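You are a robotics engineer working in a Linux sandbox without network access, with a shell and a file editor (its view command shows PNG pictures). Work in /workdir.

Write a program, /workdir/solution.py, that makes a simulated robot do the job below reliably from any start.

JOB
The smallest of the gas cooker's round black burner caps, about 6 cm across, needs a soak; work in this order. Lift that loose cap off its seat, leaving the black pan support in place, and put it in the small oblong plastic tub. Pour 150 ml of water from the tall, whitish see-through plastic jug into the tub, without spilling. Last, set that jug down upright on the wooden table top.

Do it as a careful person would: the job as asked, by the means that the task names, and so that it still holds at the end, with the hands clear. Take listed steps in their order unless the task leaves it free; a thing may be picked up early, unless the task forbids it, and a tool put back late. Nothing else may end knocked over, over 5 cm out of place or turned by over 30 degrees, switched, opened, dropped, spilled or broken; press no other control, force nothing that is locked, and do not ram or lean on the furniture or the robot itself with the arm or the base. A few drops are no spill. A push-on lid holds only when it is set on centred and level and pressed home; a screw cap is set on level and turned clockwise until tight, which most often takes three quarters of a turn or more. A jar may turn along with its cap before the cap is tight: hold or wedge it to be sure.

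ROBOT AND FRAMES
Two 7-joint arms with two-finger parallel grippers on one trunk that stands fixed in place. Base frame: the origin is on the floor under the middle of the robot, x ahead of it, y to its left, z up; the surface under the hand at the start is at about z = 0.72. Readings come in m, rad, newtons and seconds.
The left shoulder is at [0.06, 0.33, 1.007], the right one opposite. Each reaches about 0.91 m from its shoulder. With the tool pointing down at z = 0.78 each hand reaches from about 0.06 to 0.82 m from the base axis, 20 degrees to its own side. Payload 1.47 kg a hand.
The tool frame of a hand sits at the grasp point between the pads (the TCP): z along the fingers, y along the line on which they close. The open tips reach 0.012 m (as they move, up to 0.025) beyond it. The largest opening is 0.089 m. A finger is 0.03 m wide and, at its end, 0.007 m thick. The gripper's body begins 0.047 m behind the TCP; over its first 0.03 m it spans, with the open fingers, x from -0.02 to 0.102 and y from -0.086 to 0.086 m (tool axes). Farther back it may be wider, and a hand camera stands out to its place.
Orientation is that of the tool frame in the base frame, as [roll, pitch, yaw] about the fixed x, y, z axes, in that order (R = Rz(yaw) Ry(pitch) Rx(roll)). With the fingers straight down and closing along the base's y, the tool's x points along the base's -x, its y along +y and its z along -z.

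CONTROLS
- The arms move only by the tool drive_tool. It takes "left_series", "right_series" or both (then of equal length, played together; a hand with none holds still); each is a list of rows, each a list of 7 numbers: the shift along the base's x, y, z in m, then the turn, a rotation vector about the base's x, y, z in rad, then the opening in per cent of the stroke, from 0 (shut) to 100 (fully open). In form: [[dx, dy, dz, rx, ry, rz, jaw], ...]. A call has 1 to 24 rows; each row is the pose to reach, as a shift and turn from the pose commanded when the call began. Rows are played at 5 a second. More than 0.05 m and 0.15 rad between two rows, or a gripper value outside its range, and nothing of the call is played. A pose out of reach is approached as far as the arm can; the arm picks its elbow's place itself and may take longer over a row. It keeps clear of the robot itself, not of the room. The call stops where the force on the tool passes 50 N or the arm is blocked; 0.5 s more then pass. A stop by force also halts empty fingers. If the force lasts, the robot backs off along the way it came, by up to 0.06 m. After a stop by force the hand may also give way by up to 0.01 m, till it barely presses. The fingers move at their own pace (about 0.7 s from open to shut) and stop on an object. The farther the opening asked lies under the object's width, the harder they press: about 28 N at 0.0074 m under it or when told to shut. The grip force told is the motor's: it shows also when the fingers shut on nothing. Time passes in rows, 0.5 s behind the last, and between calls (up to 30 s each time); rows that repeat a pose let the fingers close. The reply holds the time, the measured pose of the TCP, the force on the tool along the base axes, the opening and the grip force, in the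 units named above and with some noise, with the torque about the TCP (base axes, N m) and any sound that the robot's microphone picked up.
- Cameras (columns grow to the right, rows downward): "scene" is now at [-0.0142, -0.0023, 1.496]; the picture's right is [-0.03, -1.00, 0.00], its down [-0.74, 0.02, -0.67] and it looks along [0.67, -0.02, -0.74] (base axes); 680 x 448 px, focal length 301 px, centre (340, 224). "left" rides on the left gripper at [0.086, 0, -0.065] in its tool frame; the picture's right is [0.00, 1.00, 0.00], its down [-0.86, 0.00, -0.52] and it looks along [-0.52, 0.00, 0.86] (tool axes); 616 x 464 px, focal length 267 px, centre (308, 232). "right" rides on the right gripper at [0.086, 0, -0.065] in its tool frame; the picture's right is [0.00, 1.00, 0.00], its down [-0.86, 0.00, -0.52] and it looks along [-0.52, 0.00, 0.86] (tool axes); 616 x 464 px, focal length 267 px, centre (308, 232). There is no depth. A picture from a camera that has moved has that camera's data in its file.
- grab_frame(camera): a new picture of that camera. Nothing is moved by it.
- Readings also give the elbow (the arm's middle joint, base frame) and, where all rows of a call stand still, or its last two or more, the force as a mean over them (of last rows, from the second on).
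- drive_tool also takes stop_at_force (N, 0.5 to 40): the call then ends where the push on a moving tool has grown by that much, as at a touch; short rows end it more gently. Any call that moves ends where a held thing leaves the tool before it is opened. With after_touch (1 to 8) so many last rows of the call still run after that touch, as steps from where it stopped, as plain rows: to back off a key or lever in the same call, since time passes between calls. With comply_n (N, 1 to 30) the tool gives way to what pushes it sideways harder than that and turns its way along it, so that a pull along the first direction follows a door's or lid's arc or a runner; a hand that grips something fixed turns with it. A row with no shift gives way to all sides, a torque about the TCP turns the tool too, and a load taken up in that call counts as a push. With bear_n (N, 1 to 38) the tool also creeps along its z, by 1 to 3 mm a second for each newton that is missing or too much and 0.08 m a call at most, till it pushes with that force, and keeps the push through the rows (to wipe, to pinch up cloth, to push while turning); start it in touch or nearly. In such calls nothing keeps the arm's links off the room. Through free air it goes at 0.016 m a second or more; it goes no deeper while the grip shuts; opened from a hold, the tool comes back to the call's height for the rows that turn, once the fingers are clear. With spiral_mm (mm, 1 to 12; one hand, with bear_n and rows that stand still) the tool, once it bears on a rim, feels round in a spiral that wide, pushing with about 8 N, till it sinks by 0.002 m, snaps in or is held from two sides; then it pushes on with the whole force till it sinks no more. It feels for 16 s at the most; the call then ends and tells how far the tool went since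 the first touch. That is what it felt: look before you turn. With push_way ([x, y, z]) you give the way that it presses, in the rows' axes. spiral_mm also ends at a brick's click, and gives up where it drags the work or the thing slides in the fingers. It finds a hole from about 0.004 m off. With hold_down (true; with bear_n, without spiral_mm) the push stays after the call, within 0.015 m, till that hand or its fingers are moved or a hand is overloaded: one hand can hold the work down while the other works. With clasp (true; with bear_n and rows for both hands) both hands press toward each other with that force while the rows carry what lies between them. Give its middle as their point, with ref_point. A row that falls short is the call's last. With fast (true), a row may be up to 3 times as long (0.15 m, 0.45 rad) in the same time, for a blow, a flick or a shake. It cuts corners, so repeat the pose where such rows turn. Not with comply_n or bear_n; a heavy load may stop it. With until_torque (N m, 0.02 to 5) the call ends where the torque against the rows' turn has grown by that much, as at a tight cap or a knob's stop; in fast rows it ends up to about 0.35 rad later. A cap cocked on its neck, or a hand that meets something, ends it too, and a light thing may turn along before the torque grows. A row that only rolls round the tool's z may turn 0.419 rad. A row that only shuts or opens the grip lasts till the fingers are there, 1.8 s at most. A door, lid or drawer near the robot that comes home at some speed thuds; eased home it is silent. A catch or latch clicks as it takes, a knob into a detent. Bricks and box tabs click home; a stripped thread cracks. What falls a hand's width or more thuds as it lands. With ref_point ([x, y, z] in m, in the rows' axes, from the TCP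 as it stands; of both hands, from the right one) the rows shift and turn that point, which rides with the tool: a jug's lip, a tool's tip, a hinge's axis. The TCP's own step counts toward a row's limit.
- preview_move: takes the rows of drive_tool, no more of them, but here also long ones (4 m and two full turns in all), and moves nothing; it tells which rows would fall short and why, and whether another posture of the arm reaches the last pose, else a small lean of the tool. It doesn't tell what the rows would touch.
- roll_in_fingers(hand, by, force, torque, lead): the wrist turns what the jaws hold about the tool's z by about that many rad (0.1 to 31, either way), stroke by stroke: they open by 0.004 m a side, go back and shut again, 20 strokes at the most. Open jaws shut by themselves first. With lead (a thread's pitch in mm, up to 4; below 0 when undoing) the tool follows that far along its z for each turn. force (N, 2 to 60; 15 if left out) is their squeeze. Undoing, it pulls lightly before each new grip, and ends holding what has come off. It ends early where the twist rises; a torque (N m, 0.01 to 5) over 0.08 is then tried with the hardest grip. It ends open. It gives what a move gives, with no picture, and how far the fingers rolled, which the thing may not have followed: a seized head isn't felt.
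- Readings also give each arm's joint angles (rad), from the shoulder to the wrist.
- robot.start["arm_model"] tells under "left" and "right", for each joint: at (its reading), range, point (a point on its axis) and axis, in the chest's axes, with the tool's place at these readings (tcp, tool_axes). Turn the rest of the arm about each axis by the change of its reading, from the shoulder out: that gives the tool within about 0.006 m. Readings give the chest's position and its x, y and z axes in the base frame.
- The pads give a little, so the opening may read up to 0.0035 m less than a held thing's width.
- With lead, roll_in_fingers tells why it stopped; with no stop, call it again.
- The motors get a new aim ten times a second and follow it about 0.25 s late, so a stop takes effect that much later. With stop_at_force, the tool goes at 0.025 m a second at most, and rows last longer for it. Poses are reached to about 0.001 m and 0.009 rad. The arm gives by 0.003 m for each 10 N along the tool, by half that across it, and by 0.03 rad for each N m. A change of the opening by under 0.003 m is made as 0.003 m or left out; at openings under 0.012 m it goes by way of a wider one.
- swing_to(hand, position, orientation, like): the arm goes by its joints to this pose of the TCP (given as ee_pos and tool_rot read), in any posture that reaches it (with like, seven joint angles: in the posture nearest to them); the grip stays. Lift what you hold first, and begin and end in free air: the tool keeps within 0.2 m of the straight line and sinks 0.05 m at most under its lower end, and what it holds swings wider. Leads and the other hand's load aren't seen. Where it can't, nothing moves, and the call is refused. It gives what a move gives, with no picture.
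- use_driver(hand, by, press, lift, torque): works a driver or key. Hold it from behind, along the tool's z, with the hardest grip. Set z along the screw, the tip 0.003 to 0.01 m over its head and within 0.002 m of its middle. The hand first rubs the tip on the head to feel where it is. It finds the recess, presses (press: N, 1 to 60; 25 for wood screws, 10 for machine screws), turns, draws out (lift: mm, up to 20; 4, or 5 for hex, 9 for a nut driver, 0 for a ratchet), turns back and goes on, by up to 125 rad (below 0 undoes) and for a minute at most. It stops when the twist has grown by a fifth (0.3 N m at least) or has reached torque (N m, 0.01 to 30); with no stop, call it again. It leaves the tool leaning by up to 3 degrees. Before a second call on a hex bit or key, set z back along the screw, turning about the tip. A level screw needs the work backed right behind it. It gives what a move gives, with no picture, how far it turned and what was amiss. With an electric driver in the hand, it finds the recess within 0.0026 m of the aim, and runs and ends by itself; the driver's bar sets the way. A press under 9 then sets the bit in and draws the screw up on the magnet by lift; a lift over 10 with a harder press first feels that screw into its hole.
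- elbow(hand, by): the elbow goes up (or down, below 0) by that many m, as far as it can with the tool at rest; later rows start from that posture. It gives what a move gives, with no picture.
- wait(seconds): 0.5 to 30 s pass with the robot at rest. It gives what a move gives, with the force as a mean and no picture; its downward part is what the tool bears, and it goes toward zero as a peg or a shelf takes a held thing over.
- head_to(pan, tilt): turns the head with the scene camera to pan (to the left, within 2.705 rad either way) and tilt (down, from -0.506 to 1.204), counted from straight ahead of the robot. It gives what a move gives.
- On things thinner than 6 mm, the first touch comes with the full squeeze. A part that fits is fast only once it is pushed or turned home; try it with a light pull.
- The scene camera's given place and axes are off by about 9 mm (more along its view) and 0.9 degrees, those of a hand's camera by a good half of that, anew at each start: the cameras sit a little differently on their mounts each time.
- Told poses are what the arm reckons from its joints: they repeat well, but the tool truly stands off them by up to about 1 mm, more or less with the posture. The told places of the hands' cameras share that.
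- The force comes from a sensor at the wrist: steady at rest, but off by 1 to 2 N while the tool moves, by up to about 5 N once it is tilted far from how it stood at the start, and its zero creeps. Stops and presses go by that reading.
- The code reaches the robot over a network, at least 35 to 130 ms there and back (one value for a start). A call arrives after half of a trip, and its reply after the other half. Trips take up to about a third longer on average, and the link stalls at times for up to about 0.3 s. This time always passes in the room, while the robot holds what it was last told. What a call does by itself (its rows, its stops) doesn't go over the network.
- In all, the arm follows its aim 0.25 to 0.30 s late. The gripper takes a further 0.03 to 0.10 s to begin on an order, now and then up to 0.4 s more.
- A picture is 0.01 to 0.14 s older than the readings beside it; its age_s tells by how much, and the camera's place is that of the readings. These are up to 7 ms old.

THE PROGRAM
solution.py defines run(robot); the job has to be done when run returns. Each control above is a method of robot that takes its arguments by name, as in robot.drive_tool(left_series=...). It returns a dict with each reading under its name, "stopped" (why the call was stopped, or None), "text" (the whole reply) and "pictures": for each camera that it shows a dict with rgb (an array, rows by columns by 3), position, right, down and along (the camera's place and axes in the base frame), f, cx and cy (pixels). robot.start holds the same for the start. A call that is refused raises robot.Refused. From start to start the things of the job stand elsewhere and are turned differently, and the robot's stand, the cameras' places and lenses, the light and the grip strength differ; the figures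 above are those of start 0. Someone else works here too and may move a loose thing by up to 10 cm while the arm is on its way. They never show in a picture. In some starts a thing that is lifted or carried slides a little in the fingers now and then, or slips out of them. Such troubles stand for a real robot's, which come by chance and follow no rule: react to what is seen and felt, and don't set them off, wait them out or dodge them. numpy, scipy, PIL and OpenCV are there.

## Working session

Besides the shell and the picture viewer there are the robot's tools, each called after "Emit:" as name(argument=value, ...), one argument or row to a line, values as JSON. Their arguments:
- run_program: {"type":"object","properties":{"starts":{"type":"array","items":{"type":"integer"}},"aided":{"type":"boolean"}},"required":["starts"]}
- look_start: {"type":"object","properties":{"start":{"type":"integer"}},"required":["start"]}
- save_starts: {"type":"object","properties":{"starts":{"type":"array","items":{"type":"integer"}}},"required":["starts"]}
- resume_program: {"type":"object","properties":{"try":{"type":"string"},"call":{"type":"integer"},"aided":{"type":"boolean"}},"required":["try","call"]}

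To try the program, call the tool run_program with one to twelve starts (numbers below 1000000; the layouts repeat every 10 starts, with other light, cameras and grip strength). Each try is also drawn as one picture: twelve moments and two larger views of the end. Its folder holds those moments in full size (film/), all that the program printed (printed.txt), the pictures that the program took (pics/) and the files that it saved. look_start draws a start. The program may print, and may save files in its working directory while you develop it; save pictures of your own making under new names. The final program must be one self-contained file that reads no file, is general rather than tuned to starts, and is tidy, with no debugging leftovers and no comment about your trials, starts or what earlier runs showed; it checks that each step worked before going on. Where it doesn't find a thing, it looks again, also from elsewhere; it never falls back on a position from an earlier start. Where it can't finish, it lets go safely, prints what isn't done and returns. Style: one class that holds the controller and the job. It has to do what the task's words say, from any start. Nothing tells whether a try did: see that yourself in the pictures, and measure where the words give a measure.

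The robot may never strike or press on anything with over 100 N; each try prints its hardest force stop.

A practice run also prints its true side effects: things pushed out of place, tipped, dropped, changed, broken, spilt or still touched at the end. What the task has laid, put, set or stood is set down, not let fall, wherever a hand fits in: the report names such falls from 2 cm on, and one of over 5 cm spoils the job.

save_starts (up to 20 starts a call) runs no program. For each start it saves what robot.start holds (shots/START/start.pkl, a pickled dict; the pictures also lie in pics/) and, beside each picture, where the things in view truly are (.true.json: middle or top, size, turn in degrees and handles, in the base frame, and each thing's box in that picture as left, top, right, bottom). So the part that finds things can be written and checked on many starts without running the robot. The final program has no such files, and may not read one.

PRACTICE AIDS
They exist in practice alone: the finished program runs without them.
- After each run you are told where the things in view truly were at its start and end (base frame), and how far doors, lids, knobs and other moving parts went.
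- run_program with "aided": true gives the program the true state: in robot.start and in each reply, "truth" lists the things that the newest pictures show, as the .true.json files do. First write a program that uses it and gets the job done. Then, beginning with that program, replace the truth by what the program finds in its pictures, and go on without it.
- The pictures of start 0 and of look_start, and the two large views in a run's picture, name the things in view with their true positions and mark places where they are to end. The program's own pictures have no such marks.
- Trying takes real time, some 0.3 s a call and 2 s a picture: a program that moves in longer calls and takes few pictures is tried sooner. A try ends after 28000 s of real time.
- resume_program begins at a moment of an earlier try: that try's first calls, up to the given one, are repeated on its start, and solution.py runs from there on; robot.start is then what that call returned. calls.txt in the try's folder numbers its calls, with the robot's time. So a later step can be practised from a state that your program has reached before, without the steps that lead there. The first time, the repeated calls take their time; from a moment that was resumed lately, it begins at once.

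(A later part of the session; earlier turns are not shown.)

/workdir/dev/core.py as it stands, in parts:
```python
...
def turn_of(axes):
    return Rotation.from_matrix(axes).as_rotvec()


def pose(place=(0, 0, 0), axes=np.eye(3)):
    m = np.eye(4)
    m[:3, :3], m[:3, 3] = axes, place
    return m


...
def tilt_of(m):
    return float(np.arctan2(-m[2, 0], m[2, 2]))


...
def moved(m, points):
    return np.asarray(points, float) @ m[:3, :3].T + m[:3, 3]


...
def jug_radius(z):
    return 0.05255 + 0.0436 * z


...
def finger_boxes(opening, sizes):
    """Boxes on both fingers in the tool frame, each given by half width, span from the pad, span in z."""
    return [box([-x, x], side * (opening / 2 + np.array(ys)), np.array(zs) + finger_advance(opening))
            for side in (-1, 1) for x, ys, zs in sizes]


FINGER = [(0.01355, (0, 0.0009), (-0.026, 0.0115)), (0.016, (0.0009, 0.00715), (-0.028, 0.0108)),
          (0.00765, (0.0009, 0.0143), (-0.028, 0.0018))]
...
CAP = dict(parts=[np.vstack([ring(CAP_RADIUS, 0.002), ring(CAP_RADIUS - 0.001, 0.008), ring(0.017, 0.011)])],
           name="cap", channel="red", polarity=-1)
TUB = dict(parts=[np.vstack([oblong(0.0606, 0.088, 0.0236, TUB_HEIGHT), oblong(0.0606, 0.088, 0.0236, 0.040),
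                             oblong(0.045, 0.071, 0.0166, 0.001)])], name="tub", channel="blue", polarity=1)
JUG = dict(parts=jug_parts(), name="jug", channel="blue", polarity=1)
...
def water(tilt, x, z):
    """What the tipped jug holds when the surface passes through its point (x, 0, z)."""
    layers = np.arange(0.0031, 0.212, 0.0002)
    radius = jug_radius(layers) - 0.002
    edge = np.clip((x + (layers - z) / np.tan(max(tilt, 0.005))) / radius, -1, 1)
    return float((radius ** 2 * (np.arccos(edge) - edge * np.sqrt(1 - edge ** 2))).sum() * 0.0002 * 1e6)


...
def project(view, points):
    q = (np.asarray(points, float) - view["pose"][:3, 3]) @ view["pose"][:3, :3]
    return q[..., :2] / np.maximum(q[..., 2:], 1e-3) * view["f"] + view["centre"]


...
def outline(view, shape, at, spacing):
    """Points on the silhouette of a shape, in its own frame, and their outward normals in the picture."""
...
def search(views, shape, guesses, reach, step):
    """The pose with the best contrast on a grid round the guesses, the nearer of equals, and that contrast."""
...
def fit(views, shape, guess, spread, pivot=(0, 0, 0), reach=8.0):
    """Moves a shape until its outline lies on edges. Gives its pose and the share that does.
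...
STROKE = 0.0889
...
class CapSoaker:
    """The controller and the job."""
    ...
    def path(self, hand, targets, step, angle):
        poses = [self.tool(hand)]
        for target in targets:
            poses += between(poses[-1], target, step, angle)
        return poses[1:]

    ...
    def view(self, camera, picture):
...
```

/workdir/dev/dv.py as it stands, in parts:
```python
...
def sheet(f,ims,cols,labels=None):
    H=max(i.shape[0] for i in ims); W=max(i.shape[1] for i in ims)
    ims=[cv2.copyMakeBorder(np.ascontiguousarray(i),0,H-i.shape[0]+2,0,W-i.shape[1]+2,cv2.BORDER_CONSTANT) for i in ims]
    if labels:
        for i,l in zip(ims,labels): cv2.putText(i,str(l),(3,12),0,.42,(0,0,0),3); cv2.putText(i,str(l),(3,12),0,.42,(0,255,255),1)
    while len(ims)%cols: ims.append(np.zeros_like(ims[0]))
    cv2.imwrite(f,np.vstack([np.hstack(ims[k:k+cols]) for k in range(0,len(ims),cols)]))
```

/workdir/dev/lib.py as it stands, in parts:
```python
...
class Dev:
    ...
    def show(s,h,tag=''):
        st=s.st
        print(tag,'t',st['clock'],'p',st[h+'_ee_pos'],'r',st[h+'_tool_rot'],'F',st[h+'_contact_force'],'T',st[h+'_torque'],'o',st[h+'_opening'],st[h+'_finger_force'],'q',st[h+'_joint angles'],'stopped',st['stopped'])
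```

Emit:
run_program(
  starts=[0,1,3],
  aided=true,
)

```text
start 0: the program ran to its end; ended at 13 s after 8 calls; force stops 0; side effects: none; picture: runs/005_start0/film.png
truly, at the start (base frame, m): small burner cap middle [0.701, -0.112, 0.83], turned 180.0 degrees; clear plastic tub middle [0.382, 0.004, 0.741], turned 163.0 degrees; plastic jug middle [0.62, 0.027, 0.937], turned -4.0 degrees; back left ring knob middle [0.567, 0.085, 0.767], turned to 0.0 degrees (shut 0.0, open 160.0); front left ring knob middle [0.567, 0.195, 0.767], turned to 0.0 degrees (shut 0.0, open 160.0); back right ring knob middle [0.567, -0.05, 0.767], turned to 0.0 degrees (shut 0.0, open 160.0); large burner cap middle [0.708, 0.151, 0.83], turned 180.0 degrees; front right ring knob middle [0.567, -0.16, 0.767], turned to 0.0 degrees (shut 0.0, open 160.0)
truly, at the end (base frame, m): small burner cap middle [0.701, -0.112, 0.83], turned 180.0 degrees; clear plastic tub middle [0.382, 0.004, 0.741], turned 163.0 degrees; plastic jug middle [0.62, 0.027, 0.937], turned -4.0 degrees; milk jug middle [0.565, 0.635, 0.77], turned -80.0 degrees; bowl of boiled managu middle [0.655, 0.45, 0.76], turned 180.0 degrees; front right ring knob middle [0.567, -0.16, 0.767], turned to 0.0 degrees (shut 0.0, open 160.0); right table drawer middle [0.434, 0.48, 0.616], slid to -0.0 (shut 0.0, open 0.32)
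truly, parts that move: back left ring knob turns from 0 (shut) to 160 (open) degrees: 0 at the start, 0 to 0 on the way, 0 at the end; front left ring knob turns from 0 (shut) to 160 (open) degrees: 0 at the start, 0 to 0 on the way, 0 at the end; back right ring knob turns from 0 (shut) to 160 (open) degrees: 0 at the start, 0 to 0 on the way, 0 at the end; front right ring knob turns from 0 (shut) to 160 (open) degrees: 0 at the start, 0 to 0 on the way, 0 at the end; right table drawer slides from 0 (shut) to 320 (open) mm: -0 at the start, -0 to -0 on the way, -0 at the end
[   0.0] > survey call 0
[   1.1] > park call 1 left
[   5.1] > roll_toward call 3 left (0.3820 0.4923 1.0973 y-42.5 t-180.0)
[   6.3] < roll_toward  L[ 1.92 -1.66 -0.45  1.87 -1.19  2.64 -3.06] R[ 1.06 -0.4  -0.38  1.84 -0.14  1.68 -2.44]
[  12.0] < park  L[ 0.95 -1.69 -1.47  2.07 -0.06  1.5  -1.28] R[ 1.06 -0.4  -0.38  1.84 -0.14  1.68 -2.44]
[  12.0]    search fingers (-0.0073 0.0080 0.0080 y-0.0 t-0.0) score 0.41
[  12.0]    fit fingers ['7_left'] (-0.0083 0.0085 0.0072 y0.2 t0.1) share 0.35
[  13.3] ! survey RuntimeError('the left camera does not show the fingers clearly') L[ 0.86 -1.68 -1.43  2.12 -0.02  1.53 -1.25] R[ 1.06 -0.4  -0.38  1.84 -0.14  1.68 -2.44]
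Traceback (most recent call last):
  File "solution.py", line 1128, in run
    _main(me)
    ~~~~~^^^^
  File "solution.py", line 1140, in _main
    me.survey()
    ~~~~~~~~~^^
  File "solution.py", line 1100, in g
    r = f(s, *a, **k)
  File "solution.py", line 529, in survey
    self.calibrate(hand)
    ~~~~~~~~~~~~~~^^^^^^
  File "solution.py", line 521, in calibrate
    raise RuntimeError(f"the {hand} camera does not show the fingers clearly")
RuntimeError: the left camera does not show the fingers clearly
Traceback (most recent call last):
  File "solution.py", line 1128, in run
    _main(me)
    ~~~~~^^^^
  File "solution.py", line 1140, in _main
    me.survey()
    ~~~~~~~~~^^
  File "solution.py", line 1100, in g
    r = f(s, *a, **k)
  File "solution.py", line 529, in survey
    self.calibrate(hand)
    ~~~~~~~~~~~~~~^^^^^^
  File "solution.py", line 521, in calibrate
    raise RuntimeError(f"the {hand} camera does not show the fingers clearly")
RuntimeError: the left camera does not show the fingers clearly

[  13.3] END real 15 s cpu 1 cap [ 0.701 -0.112  0.83 ] y180.0 t0 tub [0.382 0.004 0.741] y163.0 t0 jug [0.62  0.027 0.937] y-4.0 t0

start 1: the program ran to its end; ended at 14 s after 8 calls; force stops 0; side effects: none; picture: runs/005_start1/film.png
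truly, at the start (base frame, m): small burner cap middle [0.701, -0.062, 0.83], turned 180.0 degrees; clear plastic tub middle [0.285, 0.04, 0.741], turned -142.0 degrees; plastic jug middle [0.62, 0.077, 0.937], turned -4.0 degrees; back left ring knob middle [0.567, 0.135, 0.767], turned to 0.0 degrees (shut 0.0, open 160.0); front left ring knob middle [0.567, 0.245, 0.767], turned to 0.0 degrees (shut 0.0, open 160.0); back right ring knob middle [0.567, 0.0, 0.767], turned to 0.0 degrees (shut 0.0, open 160.0); front right ring knob middle [0.567, -0.11, 0.767], turned to 0.0 degrees (shut 0.0, open 160.0); large burner cap middle [0.708, 0.201, 0.83], turned 180.0 degrees
truly, at the end (base frame, m): small burner cap middle [0.701, -0.062, 0.83], turned 180.0 degrees; clear plastic tub middle [0.285, 0.04, 0.741], turned -142.0 degrees; plastic jug middle [0.62, 0.077, 0.937], turned -4.0 degrees; milk jug middle [0.565, 0.685, 0.77], turned -80.0 degrees; bowl of boiled managu middle [0.655, 0.5, 0.76], turned 180.0 degrees; front right ring knob middle [0.567, -0.11, 0.767], turned to 0.0 degrees (shut 0.0, open 160.0); front left ring knob middle [0.567, 0.245, 0.767], turned to 0.0 degrees (shut 0.0, open 160.0); back right ring knob middle [0.567, 0.0, 0.767], turned to 0.0 degrees (shut 0.0, open 160.0); right table drawer middle [0.434, 0.53, 0.616], slid to -0.0 (shut 0.0, open 0.32)
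truly, parts that move: back left ring knob turns from 0 (shut) to 160 (open) degrees: 0 at the start, 0 to 0 on the way, 0 at the end; front left ring knob turns from 0 (shut) to 160 (open) degrees: 0 at the start, 0 to 0 on the way, 0 at the end; back right ring knob turns from 0 (shut) to 160 (open) degrees: 0 at the start, 0 to 0 on the way, 0 at the end; front right ring knob turns from 0 (shut) to 160 (open) degrees: 0 at the start, 0 to 0 on the way, 0 at the end; right table drawer slides from 0 (shut) to 320 (open) mm: -0 at the start, -0 to -0 on the way, -0 at the end
[   0.0] > survey call 0
[   1.3] > park call 1 left
[   5.2] > roll_toward call 3 left (0.3820 0.4923 1.0960 y-42.5 t-180.0)
[   6.5] < roll_toward  L[ 1.92 -1.67 -0.45  1.87 -1.19  2.64 -3.06] R[ 1.   -0.33 -0.32  1.82 -0.1   1.63 -2.45]
[  12.4] < park  L[ 0.94 -1.69 -1.47  2.07 -0.05  1.5  -1.28] R[ 1.   -0.33 -0.32  1.82 -0.1   1.63 -2.45]
[  12.4]    search fingers (0.0013 -0.0040 -0.0027 y-0.0 t-0.0) score 0.46
[  12.4]    fit fingers ['7_left'] (0.0018 -0.0044 -0.0027 y-0.3 t-0.2) share 0.31
[  13.8] ! survey RuntimeError('the left camera does not show the fingers clearly') L[ 0.86 -1.68 -1.44  2.12 -0.01  1.54 -1.25] R[ 1.   -0.33 -0.32  1.82 -0.1   1.63 -2.45]
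Traceback (most recent call last):
  File "solution.py", line 1128, in run
    _main(me)
    ~~~~~^^^^
  File "solution.py", line 1140, in _main
    me.survey()
    ~~~~~~~~~^^
  File "solution.py", line 1100, in g
    r = f(s, *a, **k)
  File "solution.py", line 529, in survey
    self.calibrate(hand)
    ~~~~~~~~~~~~~~^^^^^^
  File "solution.py", line 521, in calibrate
    raise RuntimeError(f"the {hand} camera does not show the fingers clearly")
RuntimeError: the left camera does not show the fingers clearly
Traceback (most recent call last):
  File "solution.py", line 1128, in run
    _main(me)
    ~~~~~^^^^
  File "solution.py", line 1140, in _main
    me.survey()
    ~~~~~~~~~^^
  File "solution.py", line 1100, in g
    r = f(s, *a, **k)
  File "solution.py", line 529, in survey
    self.calibrate(hand)
    ~~~~~~~~~~~~~~^^^^^^
  File "solution.py", line 521, in calibrate
    raise RuntimeError(f"the {hand} camera does not show the fingers clearly")
RuntimeError: the left camera does not show the fingers clearly

[  13.8] END real 14 s cpu 1 cap [ 0.701 -0.062  0.83 ] y180.0 t0 tub [0.285 0.04  0.741] y-142.0 t0 jug [0.62  0.077 0.937] y-4.0 t0

start 3: the program ran to its end; ended at 14 s after 8 calls; force stops 0; side effects: none; picture: runs/005_start3/film.png
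truly, at the start (base frame, m): small burner cap middle [0.701, -0.062, 0.83], turned 180.0 degrees; clear plastic tub middle [0.366, 0.089, 0.741], turned -56.0 degrees; plastic jug middle [0.62, 0.077, 0.937], turned -4.0 degrees; front right ring knob middle [0.567, -0.11, 0.767], turned to 0.0 degrees (shut 0.0, open 160.0); back right ring knob middle [0.567, 0.0, 0.767], turned to 0.0 degrees (shut 0.0, open 160.0); back left ring knob middle [0.567, 0.135, 0.767], turned to 0.0 degrees (shut 0.0, open 160.0); front left ring knob middle [0.567, 0.245, 0.767], turned to 0.0 degrees (shut 0.0, open 160.0)
truly, at the end (base frame, m): small burner cap middle [0.701, -0.062, 0.83], turned 180.0 degrees; clear plastic tub middle [0.366, 0.089, 0.741], turned -56.0 degrees; plastic jug middle [0.62, 0.077, 0.937], turned -4.0 degrees; milk jug middle [0.565, 0.685, 0.77], turned -80.0 degrees; front right ring knob middle [0.567, -0.11, 0.767], turned to 0.0 degrees (shut 0.0, open 160.0); bowl of boiled managu middle [0.655, 0.5, 0.76], turned 180.0 degrees; back right ring knob middle [0.567, 0.0, 0.767], turned to 0.0 degrees (shut 0.0, open 160.0); front left ring knob middle [0.567, 0.245, 0.767], turned to 0.0 degrees (shut 0.0, open 160.0)
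truly, parts that move: front right ring knob turns from 0 (shut) to 160 (open) degrees: 0 at the start, 0 to 0 on the way, 0 at the end; back right ring knob turns from 0 (shut) to 160 (open) degrees: 0 at the start, 0 to 0 on the way, 0 at the end; back left ring knob turns from 0 (shut) to 160 (open) degrees: 0 at the start, 0 to 0 on the way, 0 at the end; front left ring knob turns from 0 (shut) to 160 (open) degrees: 0 at the start, 0 to 0 on the way, 0 at the end; right table drawer slides from 0 (shut) to 320 (open) mm: -0 at the start, -0 to -0 on the way, -0 at the end
[   0.0] > survey call 0
[   1.2] > park call 1 left
[   5.1] > roll_toward call 3 left (0.3820 0.4923 1.1476 y-42.5 t-180.0)
[   6.4] < roll_toward  L[ 1.99 -1.52 -0.4   1.69 -1.18  2.7  -3.06] R[ 0.92 -0.3  -0.25  1.83 -0.07  1.6  -2.47]
[  12.3] < park  L[ 0.95 -1.68 -1.47  2.07 -0.05  1.51 -1.28] R[ 0.92 -0.3  -0.25  1.83 -0.07  1.6  -2.47]
[  12.3]    search fingers (-0.0067 -0.0013 0.0087 y-0.0 t-0.0) score 0.39
[  12.3]    fit fingers ['7_left'] (-0.0072 -0.0013 0.0092 y-0.5 t0.0) share 0.42
[  13.7] ! survey RuntimeError('the left camera does not show the fingers clearly') L[ 0.86 -1.68 -1.43  2.12 -0.02  1.54 -1.25] R[ 0.92 -0.3  -0.25  1.83 -0.07  1.6  -2.47]
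Traceback (most recent call last):
  File "solution.py", line 1128, in run
    _main(me)
    ~~~~~^^^^
  File "solution.py", line 1140, in _main
    me.survey()
    ~~~~~~~~~^^
  File "solution.py", line 1100, in g
    r = f(s, *a, **k)
  File "solution.py", line 529, in survey
    self.calibrate(hand)
    ~~~~~~~~~~~~~~^^^^^^
  File "solution.py", line 521, in calibrate
    raise RuntimeError(f"the {hand} camera does not show the fingers clearly")
RuntimeError: the left camera does not show the fingers clearly
Traceback (most recent call last):
  File "solution.py", line 1128, in run
    _main(me)
    ~~~~~^^^^
  File "solution.py", line 1140, in _main
    me.survey()
    ~~~~~~~~~^^
  File "solution.py", line 1100, in g
    r = f(s, *a, **k)
  File "solution.py", line 529, in survey
    self.calibrate(hand)
    ~~~~~~~~~~~~~~^^^^^^
  File "solution.py", line 521, in calibrate
    raise RuntimeError(f"the {hand} camera does not show the fingers clearly")
RuntimeError: the left camera does not show the fingers clearly

[  13.7] END real 14 s cpu 1 cap [ 0.701 -0.062  0.83 ] y180.0 t0 tub [0.366 0.089 0.741] y-56.0 t0 jug [0.62  0.077 0.937] y-4.0 t0
```

```bash
cd /workdir; cat > dev/show.py <<'EOF'
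# show.py out cols scale run:viewid[:crop] ... ; draws the fitted outlines on logged views
from dv import *; import core; from core import *
_C={}
def load(run):
    if run not in _C: _C[run]=pickle.load(open(glob.glob(f'/workdir/runs/{run}*/log.pkl')[0] if '/' not in run else run,'rb'))
    return _C[run]
def lg(run):
    a,b=run.split('s'); f=f'/workdir/runs/{int(a):03d}_start{b}/log.pkl'; return load(f)
def getview(L,vid):
    v=dict([v for v in L['views'] if v['id']==vid][0]); raw=cv2.imdecode(v['jpg'],1)[...,::-1]
    rgb=cv2.GaussianBlur(raw.astype(np.float32),(0,0),.7); v.update(raw=raw,rgb=rgb,red=rgb[...,0].copy(),blue=rgb[...,2].copy(),clear=cv2.imdecode(v['clear'],0).astype(np.float32)/255)
    return v
def toolof(st,h): return pose(st[h+'_ee_pos'],Rotation.from_euler('xyz',st[h+'_tool_rot']).as_matrix())
SH=dict(cap=CAP,tub=TUB,jug=JUG)
def overlay(L,vid,sc=1,crop=False):
    v=getview(L,vid); im=cv2.resize(np.ascontiguousarray(v['raw'][...,::-1]),None,fx=sc,fy=sc,interpolation=cv2.INTER_CUBIC if sc>1 else cv2.INTER_AREA)
    m=cv2.resize(v['clear'],im.shape[1::-1],interpolation=cv2.INTER_NEAREST).astype(np.uint8)
    cv2.drawContours(im,cv2.findContours(m,cv2.RETR_LIST,cv2.CHAIN_APPROX_NONE)[0],-1,(255,0,255),1)
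    for e in L['events']:
        if e[0]=='fit' and vid in e[2]:
            sh=SH.get(e[1]); vv=v
            if sh is None:
                h=v['camera']; sh=dict(parts=finger_boxes(min(v['state'][h+'_opening'],STROKE),FINGER)); vv=dict(v,pose=np.linalg.inv(toolof(v['state'],h))@v['pose'])
            p,n=outline(vv,sh,e[3][0],5/sc)
            for q in (project(vv,moved(e[3][0],p))+.5)*sc-.5:
                if abs(q).max()<5000: cv2.circle(im,tuple(int(x*8) for x in q),7,(0,255,0),-1,cv2.LINE_AA,3)
        if e[0]=='water' and vid==e[1] and e[3] is not None:
            jug=e[2]; lv=np.arange(.004,.17,.0001); l=np.interp(e[3],[water(tilt_of(jug),0,x) for x in lv],lv)
            a=np.linspace(0,2*np.pi,60); up=jug[2,:3]; z=l-(jug_radius(l)-.0043)*(up[0]*np.cos(a)+up[1]*np.sin(a))/up[2]; r=jug_radius(z)-.0043
            for q in (project(v,moved(jug,np.c_[r*np.cos(a),r*np.sin(a),z]))+.5)*sc-.5: cv2.circle(im,tuple(int(x*8) for x in q),7,(0,0,255),-1,cv2.LINE_AA,3)
    return im
if __name__=='__main__':
    out,cols,sc=sys.argv[1],int(sys.argv[2]),float(sys.argv[3]); ims=[];labs=[]
    for a in sys.argv[4:]:
        run,ids=a.split(':'); L=lg(run); al=[v['id'] for v in L['views']]
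        for k in ids.split(','):
            if '-' in k: lo,hi=map(int,k.split('-')); sel=[i for i in al if lo<=int(i.split('_')[0])<=hi]
            elif k in('left','right','scene'): sel=[i for i in al if i.endswith(k)]
            elif k=='water': sel=[e[1] for e in L['events'] if e[0]=='water']
            else: sel=[i for i in al if i.split('_')[0]==k]
            for i in sel: ims.append(overlay(L,i,sc)); labs.append(run+' '+i)
    sheet(out,ims,cols,labs)
EOF
python3 dev/show.py dev/m.png 2 1.1 5s0:7 5s1:7 5s3:7
```

```text
(no output)
```

View /workdir/dev/m.png

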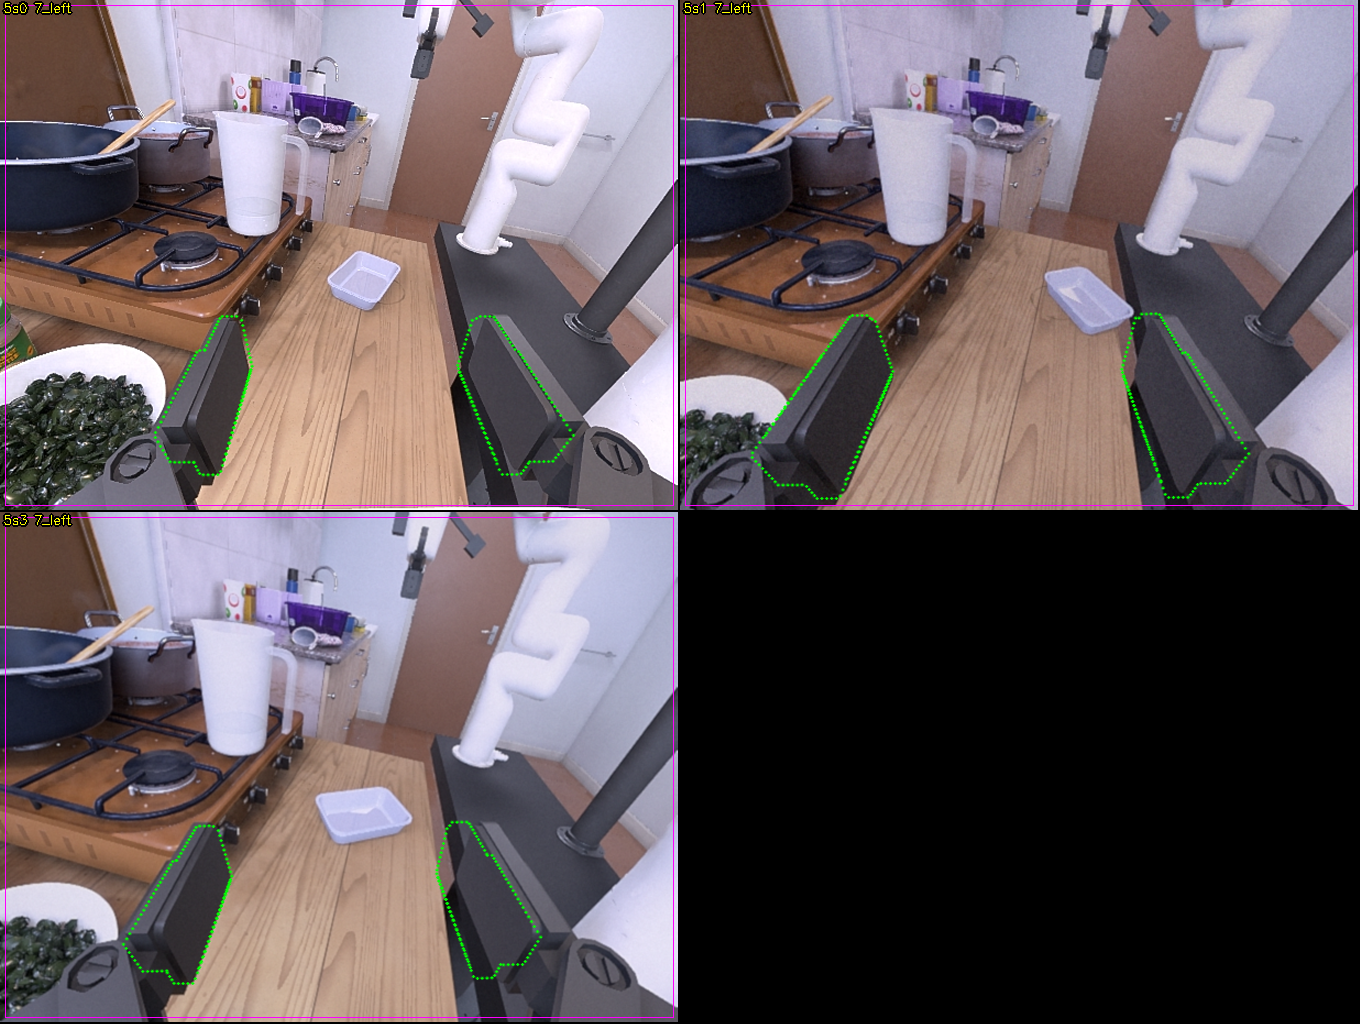

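```bash
cd /workdir; python3 - <<'EOF'
import sys; sys.path.insert(0,'dev')
from show import *
L=lg('5s0')
for n,name,k,r,t in L['calls']:
    if 'left_ee_pos' in r: print(n,name,len(k.get('left_series',[])),r['clock'],np.array(r['left_ee_pos']),np.array(r['left_tool_rot']),np.array(r['left_joint angles']),np.array(r['left_elbow']),'%.1f'%t)
print(L['calls'][2][3]['text'])
st=pickle.load(open('shots/0/start.pkl','rb'))
for h in ('left','right'):
    m=st['arm_model'][h]; print(h, m if not isinstance(m,dict) else '')
    for k,v in m.items():
        if isinstance(v,list) and isinstance(v[0],dict):
            for j in v: print('  ',j)
        else: print(k,v)
EOF
sed -n 1,200p dev/kin.py
```

```text
1 head_to 0 1.1 [0.376  0.1101 1.0973] [3.142 0.    3.141] [ 0.876 -0.321 -0.22   1.984 -0.07   1.471 -2.468] [0.0411 0.371  1.3009] 0.8
2 drive_tool 2 2.1 [0.376  0.1101 1.0973] [3.142 0.    3.141] [ 0.876 -0.321 -0.22   1.984 -0.07   1.471 -2.468] [0.0411 0.371  1.3009] 0.6
3 drive_tool 12 5.1 [0.382  0.4928 1.0966] [-3.14   0.002  3.141] [ 1.019 -0.92  -0.878  1.997 -0.675  1.784 -2.922] [-0.0171  0.533   1.2111] 2.1
4 drive_tool 3 6.3 [0.3819 0.4932 1.0979] [3.138 0.014 2.407] [ 1.923 -1.663 -0.449  1.869 -1.194  2.644 -3.058] [0.1838 0.6001 1.027 ] 2.9
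5 drive_tool 12 9.3 [0.3821 0.491  1.0636] [-2.368 -0.794 -3.054] [ 1.705 -1.672 -0.998  1.428 -0.436  2.351 -1.897] [0.143  0.616  1.0051] 1.6
6 drive_tool 11 12.0 [0.382  0.4916 1.0356] [ 1.494 -1.426  0.278] [ 0.946 -1.688 -1.471  2.073 -0.056  1.497 -1.285] [-0.068   0.5971  0.9781] 1.8
8 drive_tool 2 13.3 [0.3515 0.4916 1.0561] [ 1.499 -1.428  0.274] [ 0.859 -1.681 -1.431  2.124 -0.017  1.534 -1.253] [-0.0912  0.5849  0.9819] 0.8
clock: 5.1
left_ee_pos: [0.382, 0.4928, 1.0966]
left_tool_rot: [-3.14, 0.002, 3.141]
left_contact_force: [0.1, 0.1, 0.1]
left_torque: [-0.01, 0.02, -0.01]
left_opening: 0.0889
left_finger_force: 0.1
left_joint angles: [1.019, -0.92, -0.878, 1.997, -0.675, 1.784, -2.922]
left_elbow: [-0.0171, 0.533, 1.2111]
right_ee_pos: [0.3631, -0.1453, 1.1621]
right_tool_rot: [3.138, -0.002, -3.142]
right_contact_force: [-0.1, -0.1, 0.2]
right_torque: [0.02, -0.01, 0.01]
right_opening: 0.0889
right_finger_force: 0.1
right_joint angles: [1.065, -0.401, -0.379, 1.838, -0.141, 1.677, -2.443]
right_elbow: [0.0431, -0.4, 1.296]
left joints allow a turn about the tool's z of: [0.698, -6.283]
chest position: [-0.0001, -0.0001, 1.007]
chest axes: [[1.0, 0.0, 0.0], [0.0, 1.0, 0.0001], [0.0, -0.0001, 1.0]]
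head pan, tilt: [0.098, 0.918]
left 
at [0.87703, -0.32079, -0.22078, 1.98426, -0.06946, 1.47079, -2.46772]
range [[-3.05433, 3.05433], [-2.02458, 2.05949], [-3.05433, 3.05433], [-0.05236, 3.15905], [-3.05433, 3.05433], [-1.65806, 3.10669], [-3.05433, 3.05433]]
point [[0.06, 0.33, 0.0], [0.06, 0.33, 0.0], [0.0009, 0.401, 0.278], [0.0408, 0.371, 0.2942], [0.3164, 0.1577, 0.337], [0.3164, 0.1577, 0.337], [0.3759, 0.1102, 0.2401]]
axis [[0.0, 0.0, -1.0], [0.7688, 0.6395, 0.0], [0.2017, -0.2425, -0.949], [0.6173, 0.7837, -0.069], [-0.7774, 0.6211, 0.0995], [0.6242, 0.7813, 0.0001], [-0.0003, 0.0001, 1.0]]
slides [False, False, False, False, False, False, False]
tcp [0.3759, 0.1102, 0.0903]
tool_axes [[-1.0, 0.0002, -0.0003], [0.0002, 1.0, -0.0001], [0.0003, -0.0001, -1.0]]
right 
at [1.065, -0.4009, -0.37856, 1.83783, -0.1419, 1.67656, -2.44329]
range [[-3.05433, 3.05433], [-2.02458, 2.05949], [-3.05433, 3.05433], [-0.05236, 3.15905], [-3.05433, 3.05433], [-1.65806, 3.10669], [-3.05433, 3.05433]]
point [[0.06, -0.33, 0.0], [0.06, -0.33, 0.0], [0.0046, -0.43, 0.2698], [0.0434, -0.4001, 0.2888], [0.3052, -0.1951, 0.4016], [0.3052, -0.1951, 0.4016], [0.3632, -0.1459, 0.3047]]
axis [[0.0, 0.0, 1.0], [-0.8748, 0.4845, 0.0], [-0.189, -0.3413, 0.9207], [-0.6479, 0.7479, 0.1442], [0.7616, 0.6392, 0.1067], [-0.6431, 0.7657, 0.0036], [-0.0015, 0.0035, -1.0]]
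slides [False, False, False, False, False, False, False]
tcp [0.363, -0.1453, 0.1549]
tool_axes [[-1.0, -0.0003, 0.0015], [-0.0002, 1.0, 0.0035], [-0.0015, 0.0035, -1.0]]
import numpy as np, pickle
from scipy.spatial.transform import Rotation as Rot
def rod(a,t):
    K=np.array([[0,-a[2],a[1]],[a[2],0,-a[0]],[-a[1],a[0],0]]); return np.eye(3)+np.sin(t)*K+(1-np.cos(t))*K@K
class Arm:
    def __init__(s,st,h):
        m=st['arm_model'][h]; c=np.array(st['chest position'])
        s.at=np.array(m['at']); s.lim=np.array(m['range']); s.pt=np.array(m['point'])+c; s.ax=np.array(m['axis']); s.ax/=np.linalg.norm(s.ax,axis=1,keepdims=True)
        s.tcp=np.array(m['tcp'])+c; s.R=Rot.from_matrix(np.array(m['tool_axes']).T).as_matrix()
    def fk(s,q):
        R=np.eye(3); t=np.zeros(3); P=[];A=[]
        for i in range(7):
            P.append(R@s.pt[i]+t); A.append(R@s.ax[i])
            r=rod(s.ax[i],q[i]-s.at[i]); t=t+R@(s.pt[i]-r@s.pt[i]); R=R@r
        return R@s.tcp+t,R@s.R,np.array(P),np.array(A)
    def ik(s,p,R,q,it=60):
        q=np.array(q,float)
        for k in range(it):
            x,M,P,A=s.fk(q); e=np.r_[p-x,0.3*Rot.from_matrix(R@M.T).as_rotvec()]
            if np.linalg.norm(e)<2e-4: break
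            J=np.vstack([np.cross(A,x-P).T,0.3*A.T])
            n=np.linalg.norm(e); e=e*min(1,0.08/n)
            W=np.ones(7)
            for _ in range(2):
                Jw=J*W; dq=W*(Jw.T@np.linalg.solve(Jw@Jw.T+1e-4*np.eye(6),e))
                out=((q+dq)<s.lim[:,0]+.03)|((q+dq)>s.lim[:,1]-.03)
                if not out.any(): break
                W[out]=0
            q=np.clip(q+dq,s.lim[:,0]+.03,s.lim[:,1]-.03)
        return q,np.linalg.norm(e) if k==it-1 else 0
if __name__=='__main__':
    st=pickle.load(open('shots/0/start.pkl','rb'))
    a=Arm(st,'left'); np.set_printoptions(precision=3,suppress=True)
    print(a.fk([0.572, 0.405, -0.831, 2.367, 1.946, 1.836, -2.845])[0],[0.5511, 0.1906, 0.9755])
    x,M,P,A=a.fk(np.zeros(7)); print(x,M,P,A,sep='\n')
    x,M,P,A=Arm(st,'right').fk(np.zeros(7)); print(x,M,P,A,sep='\n')
```

```bash
cd /workdir; cat dev/cal0.json; cat > dev/t_cal.py <<'EOF'
from show import *
def cal(v,red,st,h):
    fingers=dict(parts=finger_boxes(min(st[h+'_opening'],STROKE),FINGER),channel='red',polarity=-1)
    v=dict(v,red=red); v['pose']=told=np.linalg.inv(toolof(st,h))@v['pose']
    g,sc=search([v],fingers,[np.eye(4)],[.016]*3,.002)
    seen,share=fit([v],fingers,g,np.array([0.004] * 3 + [0.006] * 3), told[:3, 3])
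    m=np.linalg.inv(told)@np.linalg.inv(seen)@told
    return '%s %s sc %.2f sh %.2f'%((m[:3,3]*1000).round(1),(turn_of(m[:3,:3])*1000).round(1),sc,share)
ims=[]
for i in (0,1,3):
    L=lg(f'5s{i}'); v=getview(L,'7_left'); st=pickle.load(open(f'shots/{i}/start.pkl','rb'))
    r0=cv2.GaussianBlur(np.float32(st['pictures']['left']['rgb'][...,0]),(0,0),.7)
    for nm,r in (('start',r0),('park',v['red']),('max',np.maximum(r0,v['red']))): print(i,nm,cal(v,r,v['state'],'left'))
    ims.append(cv2.cvtColor(np.maximum(r0,v['red']).astype(np.uint8),cv2.COLOR_GRAY2BGR)[240:])
sheet('dev/m.png',ims,1)
EOF
cd dev; python3 -c "
import os; os.chdir('/workdir'); exec(open('dev/t_cal.py').read())"
```

```text
{"left": [-0.00931214193742591, 0.0013673801471301562, -0.0017805774350224967, -0.002649813342830645, 0.009084448354142217, 0.01493921437219189], "right": [-0.005534247058246481, 0.0006627413348573442, -0.003028197902563437, 0.0019118082950604872, 4.064208162851699e-06, 0.009508527774267177], "scene": [0.0017039943657300505, 0.0006374431954122533, 0.009610260012302018, 0.009954714694017907, -0.001637690852486521, 0.00914224474174462]}Traceback (most recent call last):
  File "<string>", line 2, in <module>
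    import os; os.chdir('/workdir'); exec(open('dev/t_cal.py').read())
                                     ~~~~^^^^^^^^^^^^^^^^^^^^^^^^^^^^^
  File "<string>", line 1, in <module>
ModuleNotFoundError: No module named 'show'
```

```bash
cd /workdir; python3 dev/t_cal.py
```

```text
0 start [-10.6  -1.   -3.8] [4.1 7.2 5.8] sc 0.67 sh 0.72
0 park [ -9.   -3.6 -10.3] [-1.8  4.7 -0.2] sc 0.41 sh 0.35
0 max [-7.9 -3.5 -8.1] [-1.5  1.  -2.7] sc 0.49 sh 0.39
1 start [2.4 1.  8.3] [ 2.3 -3.9  5.1] sc 0.59 sh 0.66
1 park [4.8 0.4 3.1] [ 3.1 -2.5  3.7] sc 0.46 sh 0.31
1 max [2.4 1.4 8. ] [ 5.6 -3.5  5.4] sc 0.67 sh 0.73
3 start [-3.1  1.4 -0.1] [-0.   3.   0.4] sc 0.57 sh 0.58
3 park [  1.1  -1.4 -11.6] [-0.5  6.2 14. ] sc 0.39 sh 0.42
3 max [-3.2  1.7 -0.3] [1.  3.5 0.9] sc 0.63 sh 0.69
```

View /workdir/dev/m.png

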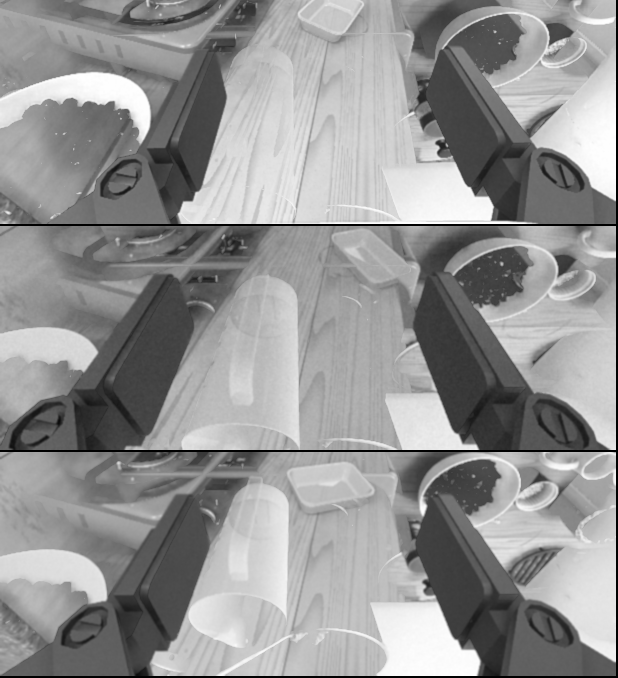

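```bash
cd /workdir; cat > dev/t_cal2.py <<'EOF'
from show import *
L=lg('5s0'); v=getview(L,'7_left'); st=pickle.load(open('shots/0/start.pkl','rb'))
a=st['pictures']['left']['rgb']; b=v['raw']; c=cv2.imread('runs/005_start0/pics/000_left.png')[...,::-1]
print(st['pictures']['left']['f'],v['f'],st['left_opening'],v['state']['left_opening'],np.abs(a.astype(int)-c).mean())
ims=[cv2.resize(np.ascontiguousarray(x[270:464,90:560,::-1]),None,fx=2,fy=2,interpolation=cv2.INTER_CUBIC) for x in (a,b)]
ims.append(np.dstack([ims[0][...,2],ims[1][...,2],ims[0][...,2]]))
sheet('dev/m.png',ims,1)
EOF
python3 dev/t_cal2.py
```

```text
266.7 266.7 0.0889 0.0889 3.498656515897895e-06
```

View /workdir/dev/m.png

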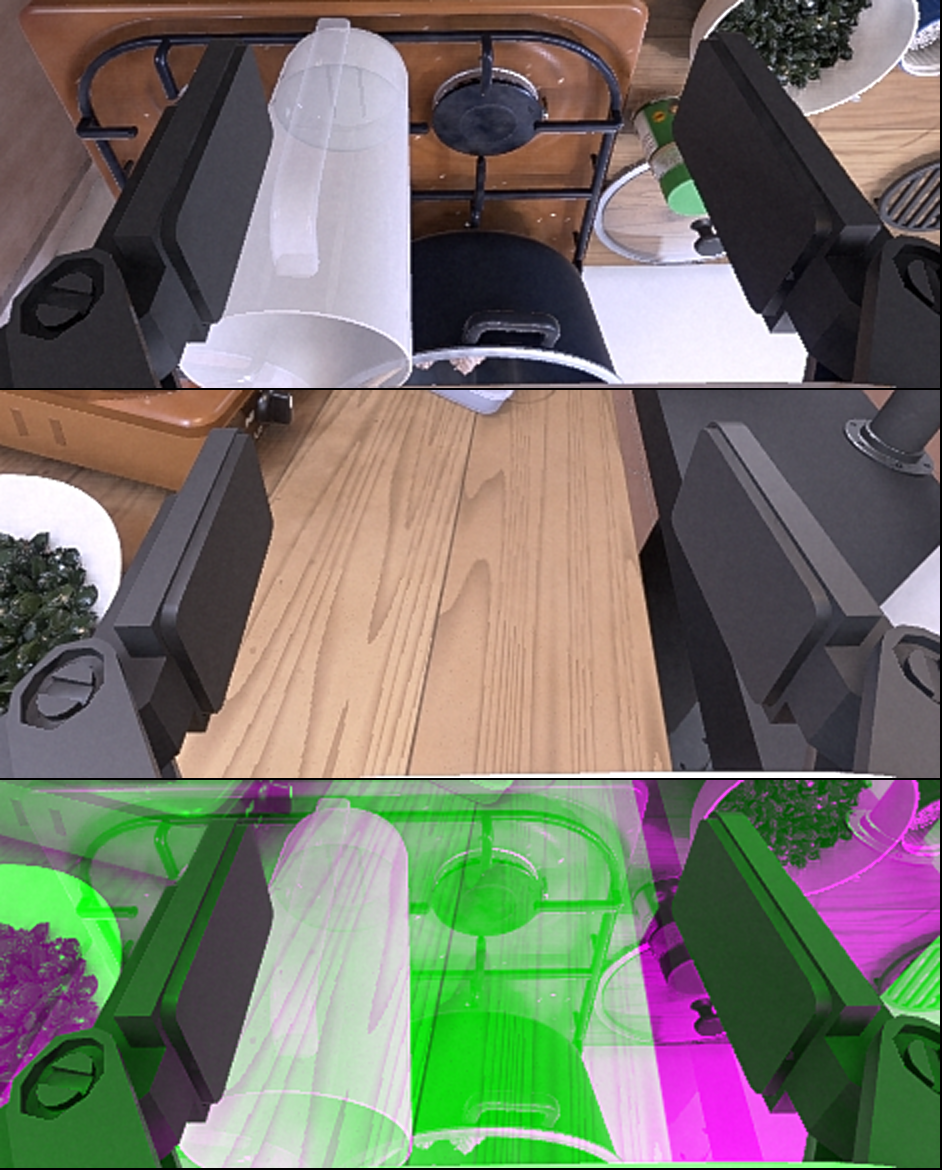

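```bash
cd /workdir; cat > dev/t_cal.py <<'EOF'
from show import *
import time
def cal(v,red,st,h):
    fingers=dict(parts=finger_boxes(min(st[h+'_opening'],STROKE),FINGER),channel='red',polarity=-1)
    v=dict(v,red=red); v['pose']=told=np.linalg.inv(toolof(st,h))@v['pose']
    res=[]
    for dz in np.arange(-0.018,0.019,0.006):
        g,sc=search([v],fingers,[pose([0,0,dz])],[.014,.012,.004],.002)
        seen,share=fit([v],fingers,g,np.array([0.004] * 3 + [0.006] * 3), told[:3, 3])
        res.append((share,sc,seen))
    share,sc,seen=max(res,key=lambda r:r[0])
    m=np.linalg.inv(told)@np.linalg.inv(seen)@told
    return '%s %s sc %.2f sh %.2f'%((m[:3,3]*1000).round(1),(turn_of(m[:3,:3])*1000).round(1),sc,share), ' '.join('%.2f'%r[0] for r in res)
for i in (0,1,3):
    L=lg(f'5s{i}'); v=getview(L,'7_left'); st=pickle.load(open(f'shots/{i}/start.pkl','rb'))
    r0=cv2.GaussianBlur(np.float32(st['pictures']['left']['rgb'][...,0]),(0,0),.7)
    for nm,r in (('start',r0),('park',v['red']),('max',np.maximum(r0,v['red']))): print(i,nm,*cal(v,r,v['state'],'left'))
class Fake:
    Refused=ValueError
    def __init__(s,st): s.start=st
for i in range(20):
    st=pickle.load(open(f'shots/{i}/start.pkl','rb')); c=CapSoaker(Fake(st))
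    for h in ('left','right'):
        v=c.view(h,st['pictures'][h]); t=time.time(); print(i,h,*cal(v,v['red'],st,h),'%.1fs'%(time.time()-t))
EOF
python3 dev/t_cal.py
```

```text
0 start [-10.6  -1.1  -3.8] [3.9 7.1 5.8] sc 0.60 sh 0.72 0.53 0.54 0.72 0.72 0.72 0.64 0.41
0 park [ -7.5   2.3 -26.3] [-0.2  4.1  2.4] sc 0.37 sh 0.37 0.29 0.32 0.31 0.36 0.35 0.35 0.37
0 max [-10.5  -1.3  -3.7] [-0.2  6.6  7.2] sc 0.56 sh 0.59 0.48 0.49 0.59 0.59 0.39 0.38 0.38
1 start [2.4 1.  8.3] [ 2.2 -3.9  5.2] sc 0.58 sh 0.67 0.58 0.67 0.66 0.66 0.40 0.36 0.36
1 park [ 4.1 -6.   8.8] [ 0.3  0.  -0.3] sc 0.29 sh 0.34 0.34 0.27 0.31 0.31 0.33 0.24 0.31
1 max [2.4 1.4 8. ] [ 5.6 -3.5  5.4] sc 0.67 sh 0.73 0.64 0.73 0.73 0.73 0.53 0.53 0.46
3 start [-3.1  1.4 -0.1] [-0.2  3.2  0.6] sc 0.55 sh 0.58 0.40 0.42 0.58 0.58 0.58 0.53 0.43
3 park [  1.1  -1.4 -11.6] [-0.5  6.2 14. ] sc 0.39 sh 0.42 0.26 0.28 0.29 0.35 0.42 0.42 0.32
3 max [-3.2  1.6 -0.3] [0.8 3.4 0.9] sc 0.59 sh 0.70 0.52 0.55 0.70 0.69 0.69 0.38 0.38
0 left [-9.2  2.  -3.8] [3.2 6.2 3.9] sc 0.68 sh 0.72 0.51 0.55 0.71 0.72 0.72 0.72 0.42 0.5s
0 right [-6.   1.5 -3.7] [ 2.7 -1.7  6.7] sc 0.69 sh 0.72 0.52 0.59 0.57 0.72 0.72 0.72 0.49 0.5s
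1 left [1.6 2.9 7.4] [ 3.2 -2.7  6.9] sc 0.55 sh 0.67 0.57 0.67 0.67 0.67 0.41 0.42 0.36 0.3s
1 right [-1.  -2.1  2.6] [ 1.6 -2.5 -3.5] sc 0.59 sh 0.80 0.67 0.80 0.80 0.80 0.65 0.53 0.32 0.4s
2 left [-3.7 -2.4 -3.5] [ 5.  -3.7 -3. ] sc 0.52 sh 0.60 0.40 0.41 0.60 0.60 0.60 0.48 0.40 0.4s
2 right [ 4.8 -3.4  5.3] [ 3.1 -2.   0.5] sc 0.55 sh 0.90 0.90 0.90 0.90 0.90 0.62 0.45 0.39 0.5s
3 left [-2.1  3.5  1.2] [-0.4  2.9  1.7] sc 0.55 sh 0.58 0.41 0.42 0.58 0.55 0.55 0.53 0.43 0.4s
3 right [ 3.1 -3.   1.5] [ -4.2  -8.  -14.5] sc 0.62 sh 0.82 0.68 0.82 0.71 0.71 0.71 0.56 0.43 0.4s
4 left [  7.2   1.5 -12.3] [3.7 2.6 1. ] sc 0.74 sh 0.75 0.35 0.38 0.45 0.58 0.75 0.75 0.75 0.4s
4 right [-1.6 -1.  -5.1] [-0.1  2.1 -2.2] sc 0.42 sh 0.69 0.31 0.49 0.69 0.69 0.69 0.56 0.54 0.4s
5 left [-1.3 -0.1 -0.8] [ 5.1 -3.4 -7.6] sc 0.55 sh 0.63 0.50 0.50 0.63 0.63 0.63 0.31 0.33 0.4s
5 right [-4.6  1.1  3.1] [ 6.5  0.4 -6.3] sc 0.56 sh 0.68 0.54 0.32 0.68 0.68 0.68 0.48 0.32 0.3s
6 left [ 1.1  0.2 -4.4] [ 2.5  1.8 -5.3] sc 0.64 sh 0.72 0.51 0.54 0.55 0.72 0.72 0.72 0.56 0.4s
6 right [0.2 1.3 1.2] [ 1.6  1.8 -0.2] sc 0.76 sh 0.79 0.61 0.79 0.79 0.79 0.79 0.62 0.50 0.4s
7 left [0.4 1.3 7.1] [ 2.6  4.9 -0.5] sc 0.67 sh 0.80 0.80 0.80 0.69 0.69 0.68 0.33 0.34 0.4s
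7 right [-4.1  4.5  1. ] [8.2 1.3 3.1] sc 0.72 sh 0.74 0.56 0.55 0.74 0.74 0.74 0.64 0.50 0.3s
8 left [0.9 1.  4.9] [4.9 4.1 3.2] sc 0.65 sh 0.77 0.66 0.77 0.77 0.77 0.64 0.53 0.46 0.3s
8 right [  4.3   2.6 -12.1] [2.9 3.9 2.3] sc 0.67 sh 0.72 0.30 0.23 0.37 0.55 0.72 0.72 0.72 0.3s
9 left [ 2.7 -2.3  6.7] [ 2.5 -4.5 -8.4] sc 0.50 sh 0.45 0.41 0.45 0.43 0.43 0.35 0.36 0.36 0.3s
9 right [-1.3  5.9 -1.5] [1.1 4.7 5.8] sc 0.57 sh 0.73 0.49 0.51 0.72 0.72 0.72 0.73 0.55 0.3s
10 left [ 2.8 -2.7 -1.5] [1.7 4.4 2.1] sc 0.56 sh 0.69 0.61 0.69 0.67 0.67 0.67 0.46 0.46 0.4s
10 right [ 3.1 -2.4 -9.9] [1.  1.3 1.5] sc 0.67 sh 0.76 0.47 0.51 0.54 0.76 0.76 0.76 0.61 0.3s
11 left [-0.7  6.1 -5.5] [1.1 0.8 0.1] sc 0.60 sh 0.70 0.41 0.41 0.53 0.70 0.68 0.68 0.61 0.3s
11 right [5.9 2.  0.3] [ 4.1  3.  -1.6] sc 0.78 sh 0.78 0.62 0.62 0.78 0.78 0.78 0.68 0.40 0.3s
12 left [-1.6 -1.2 -3. ] [ 3.4 -1.2 -1.6] sc 0.47 sh 0.55 0.36 0.35 0.30 0.55 0.55 0.30 0.27 0.4s
12 right [-3.2  0.1 -3.2] [1.  1.1 2.8] sc 0.44 sh 0.68 0.51 0.51 0.68 0.67 0.67 0.64 0.54 0.3s
13 left [-3.1  2.7  2.7] [ 2.  -5.9 -9.3] sc 0.54 sh 0.69 0.59 0.69 0.68 0.68 0.66 0.62 0.59 0.3s
13 right [ 3.6  1.5 -8. ] [2.6 1.6 5.8] sc 0.48 sh 0.60 0.23 0.25 0.33 0.59 0.60 0.60 0.45 0.3s
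14 left [-0.3 -1.   1. ] [5.4 4.2 9.3] sc 0.60 sh 0.78 0.67 0.78 0.78 0.78 0.78 0.50 0.42 0.4s
14 right [ -4.   -2.2 -17.7] [-1.4 -0.1  3.5] sc 0.55 sh 0.75 0.29 0.41 0.45 0.55 0.75 0.75 0.75 0.4s
15 left [ 0.9 -0.5  6.1] [ 2.6 -3.4 -7.4] sc 0.66 sh 0.82 0.82 0.82 0.82 0.82 0.61 0.48 0.35 0.3s
15 right [ 0.3  3.4 -4.2] [ 6.  -2.8  6.8] sc 0.58 sh 0.66 0.25 0.23 0.46 0.66 0.66 0.66 0.35 0.3s
16 left [ 3.7 -3.2  5.5] [0.3 0.5 3.4] sc 0.47 sh 0.70 0.62 0.70 0.70 0.70 0.47 0.47 0.41 0.3s
16 right [ 3.1 -0.3 -4.6] [ 0.8 -3.8 -6.3] sc 0.57 sh 0.78 0.53 0.58 0.78 0.78 0.78 0.78 0.48 0.4s
17 left [0.4 1.5 0.6] [ 1.3 -4.5 -4.5] sc 0.70 sh 0.73 0.57 0.60 0.73 0.73 0.73 0.66 0.30 0.4s
17 right [ 2.2 -5.2  7.7] [  5.3 -10.6  -3.9] sc 0.62 sh 0.92 0.92 0.92 0.92 0.72 0.49 0.38 0.33 0.4s
18 left [ 1.2  7.4 -7.3] [ 3.  -1.3 -5.4] sc 0.55 sh 0.67 0.25 0.25 0.25 0.53 0.67 0.67 0.67 0.4s
18 right [-3.1 -3.6 -1.5] [ 6.  -1.5 -4.8] sc 0.58 sh 0.66 0.32 0.30 0.66 0.66 0.66 0.40 0.32 0.4s
19 left [2.5 3.3 4.7] [7.8 0.3 2.1] sc 0.76 sh 0.75 0.67 0.75 0.75 0.75 0.68 0.55 0.30 0.4s
19 right [6.9 2.3 1.1] [ 3.   3.6 -0.3] sc 0.54 sh 0.76 0.58 0.76 0.75 0.76 0.76 0.61 0.49 0.3s
```

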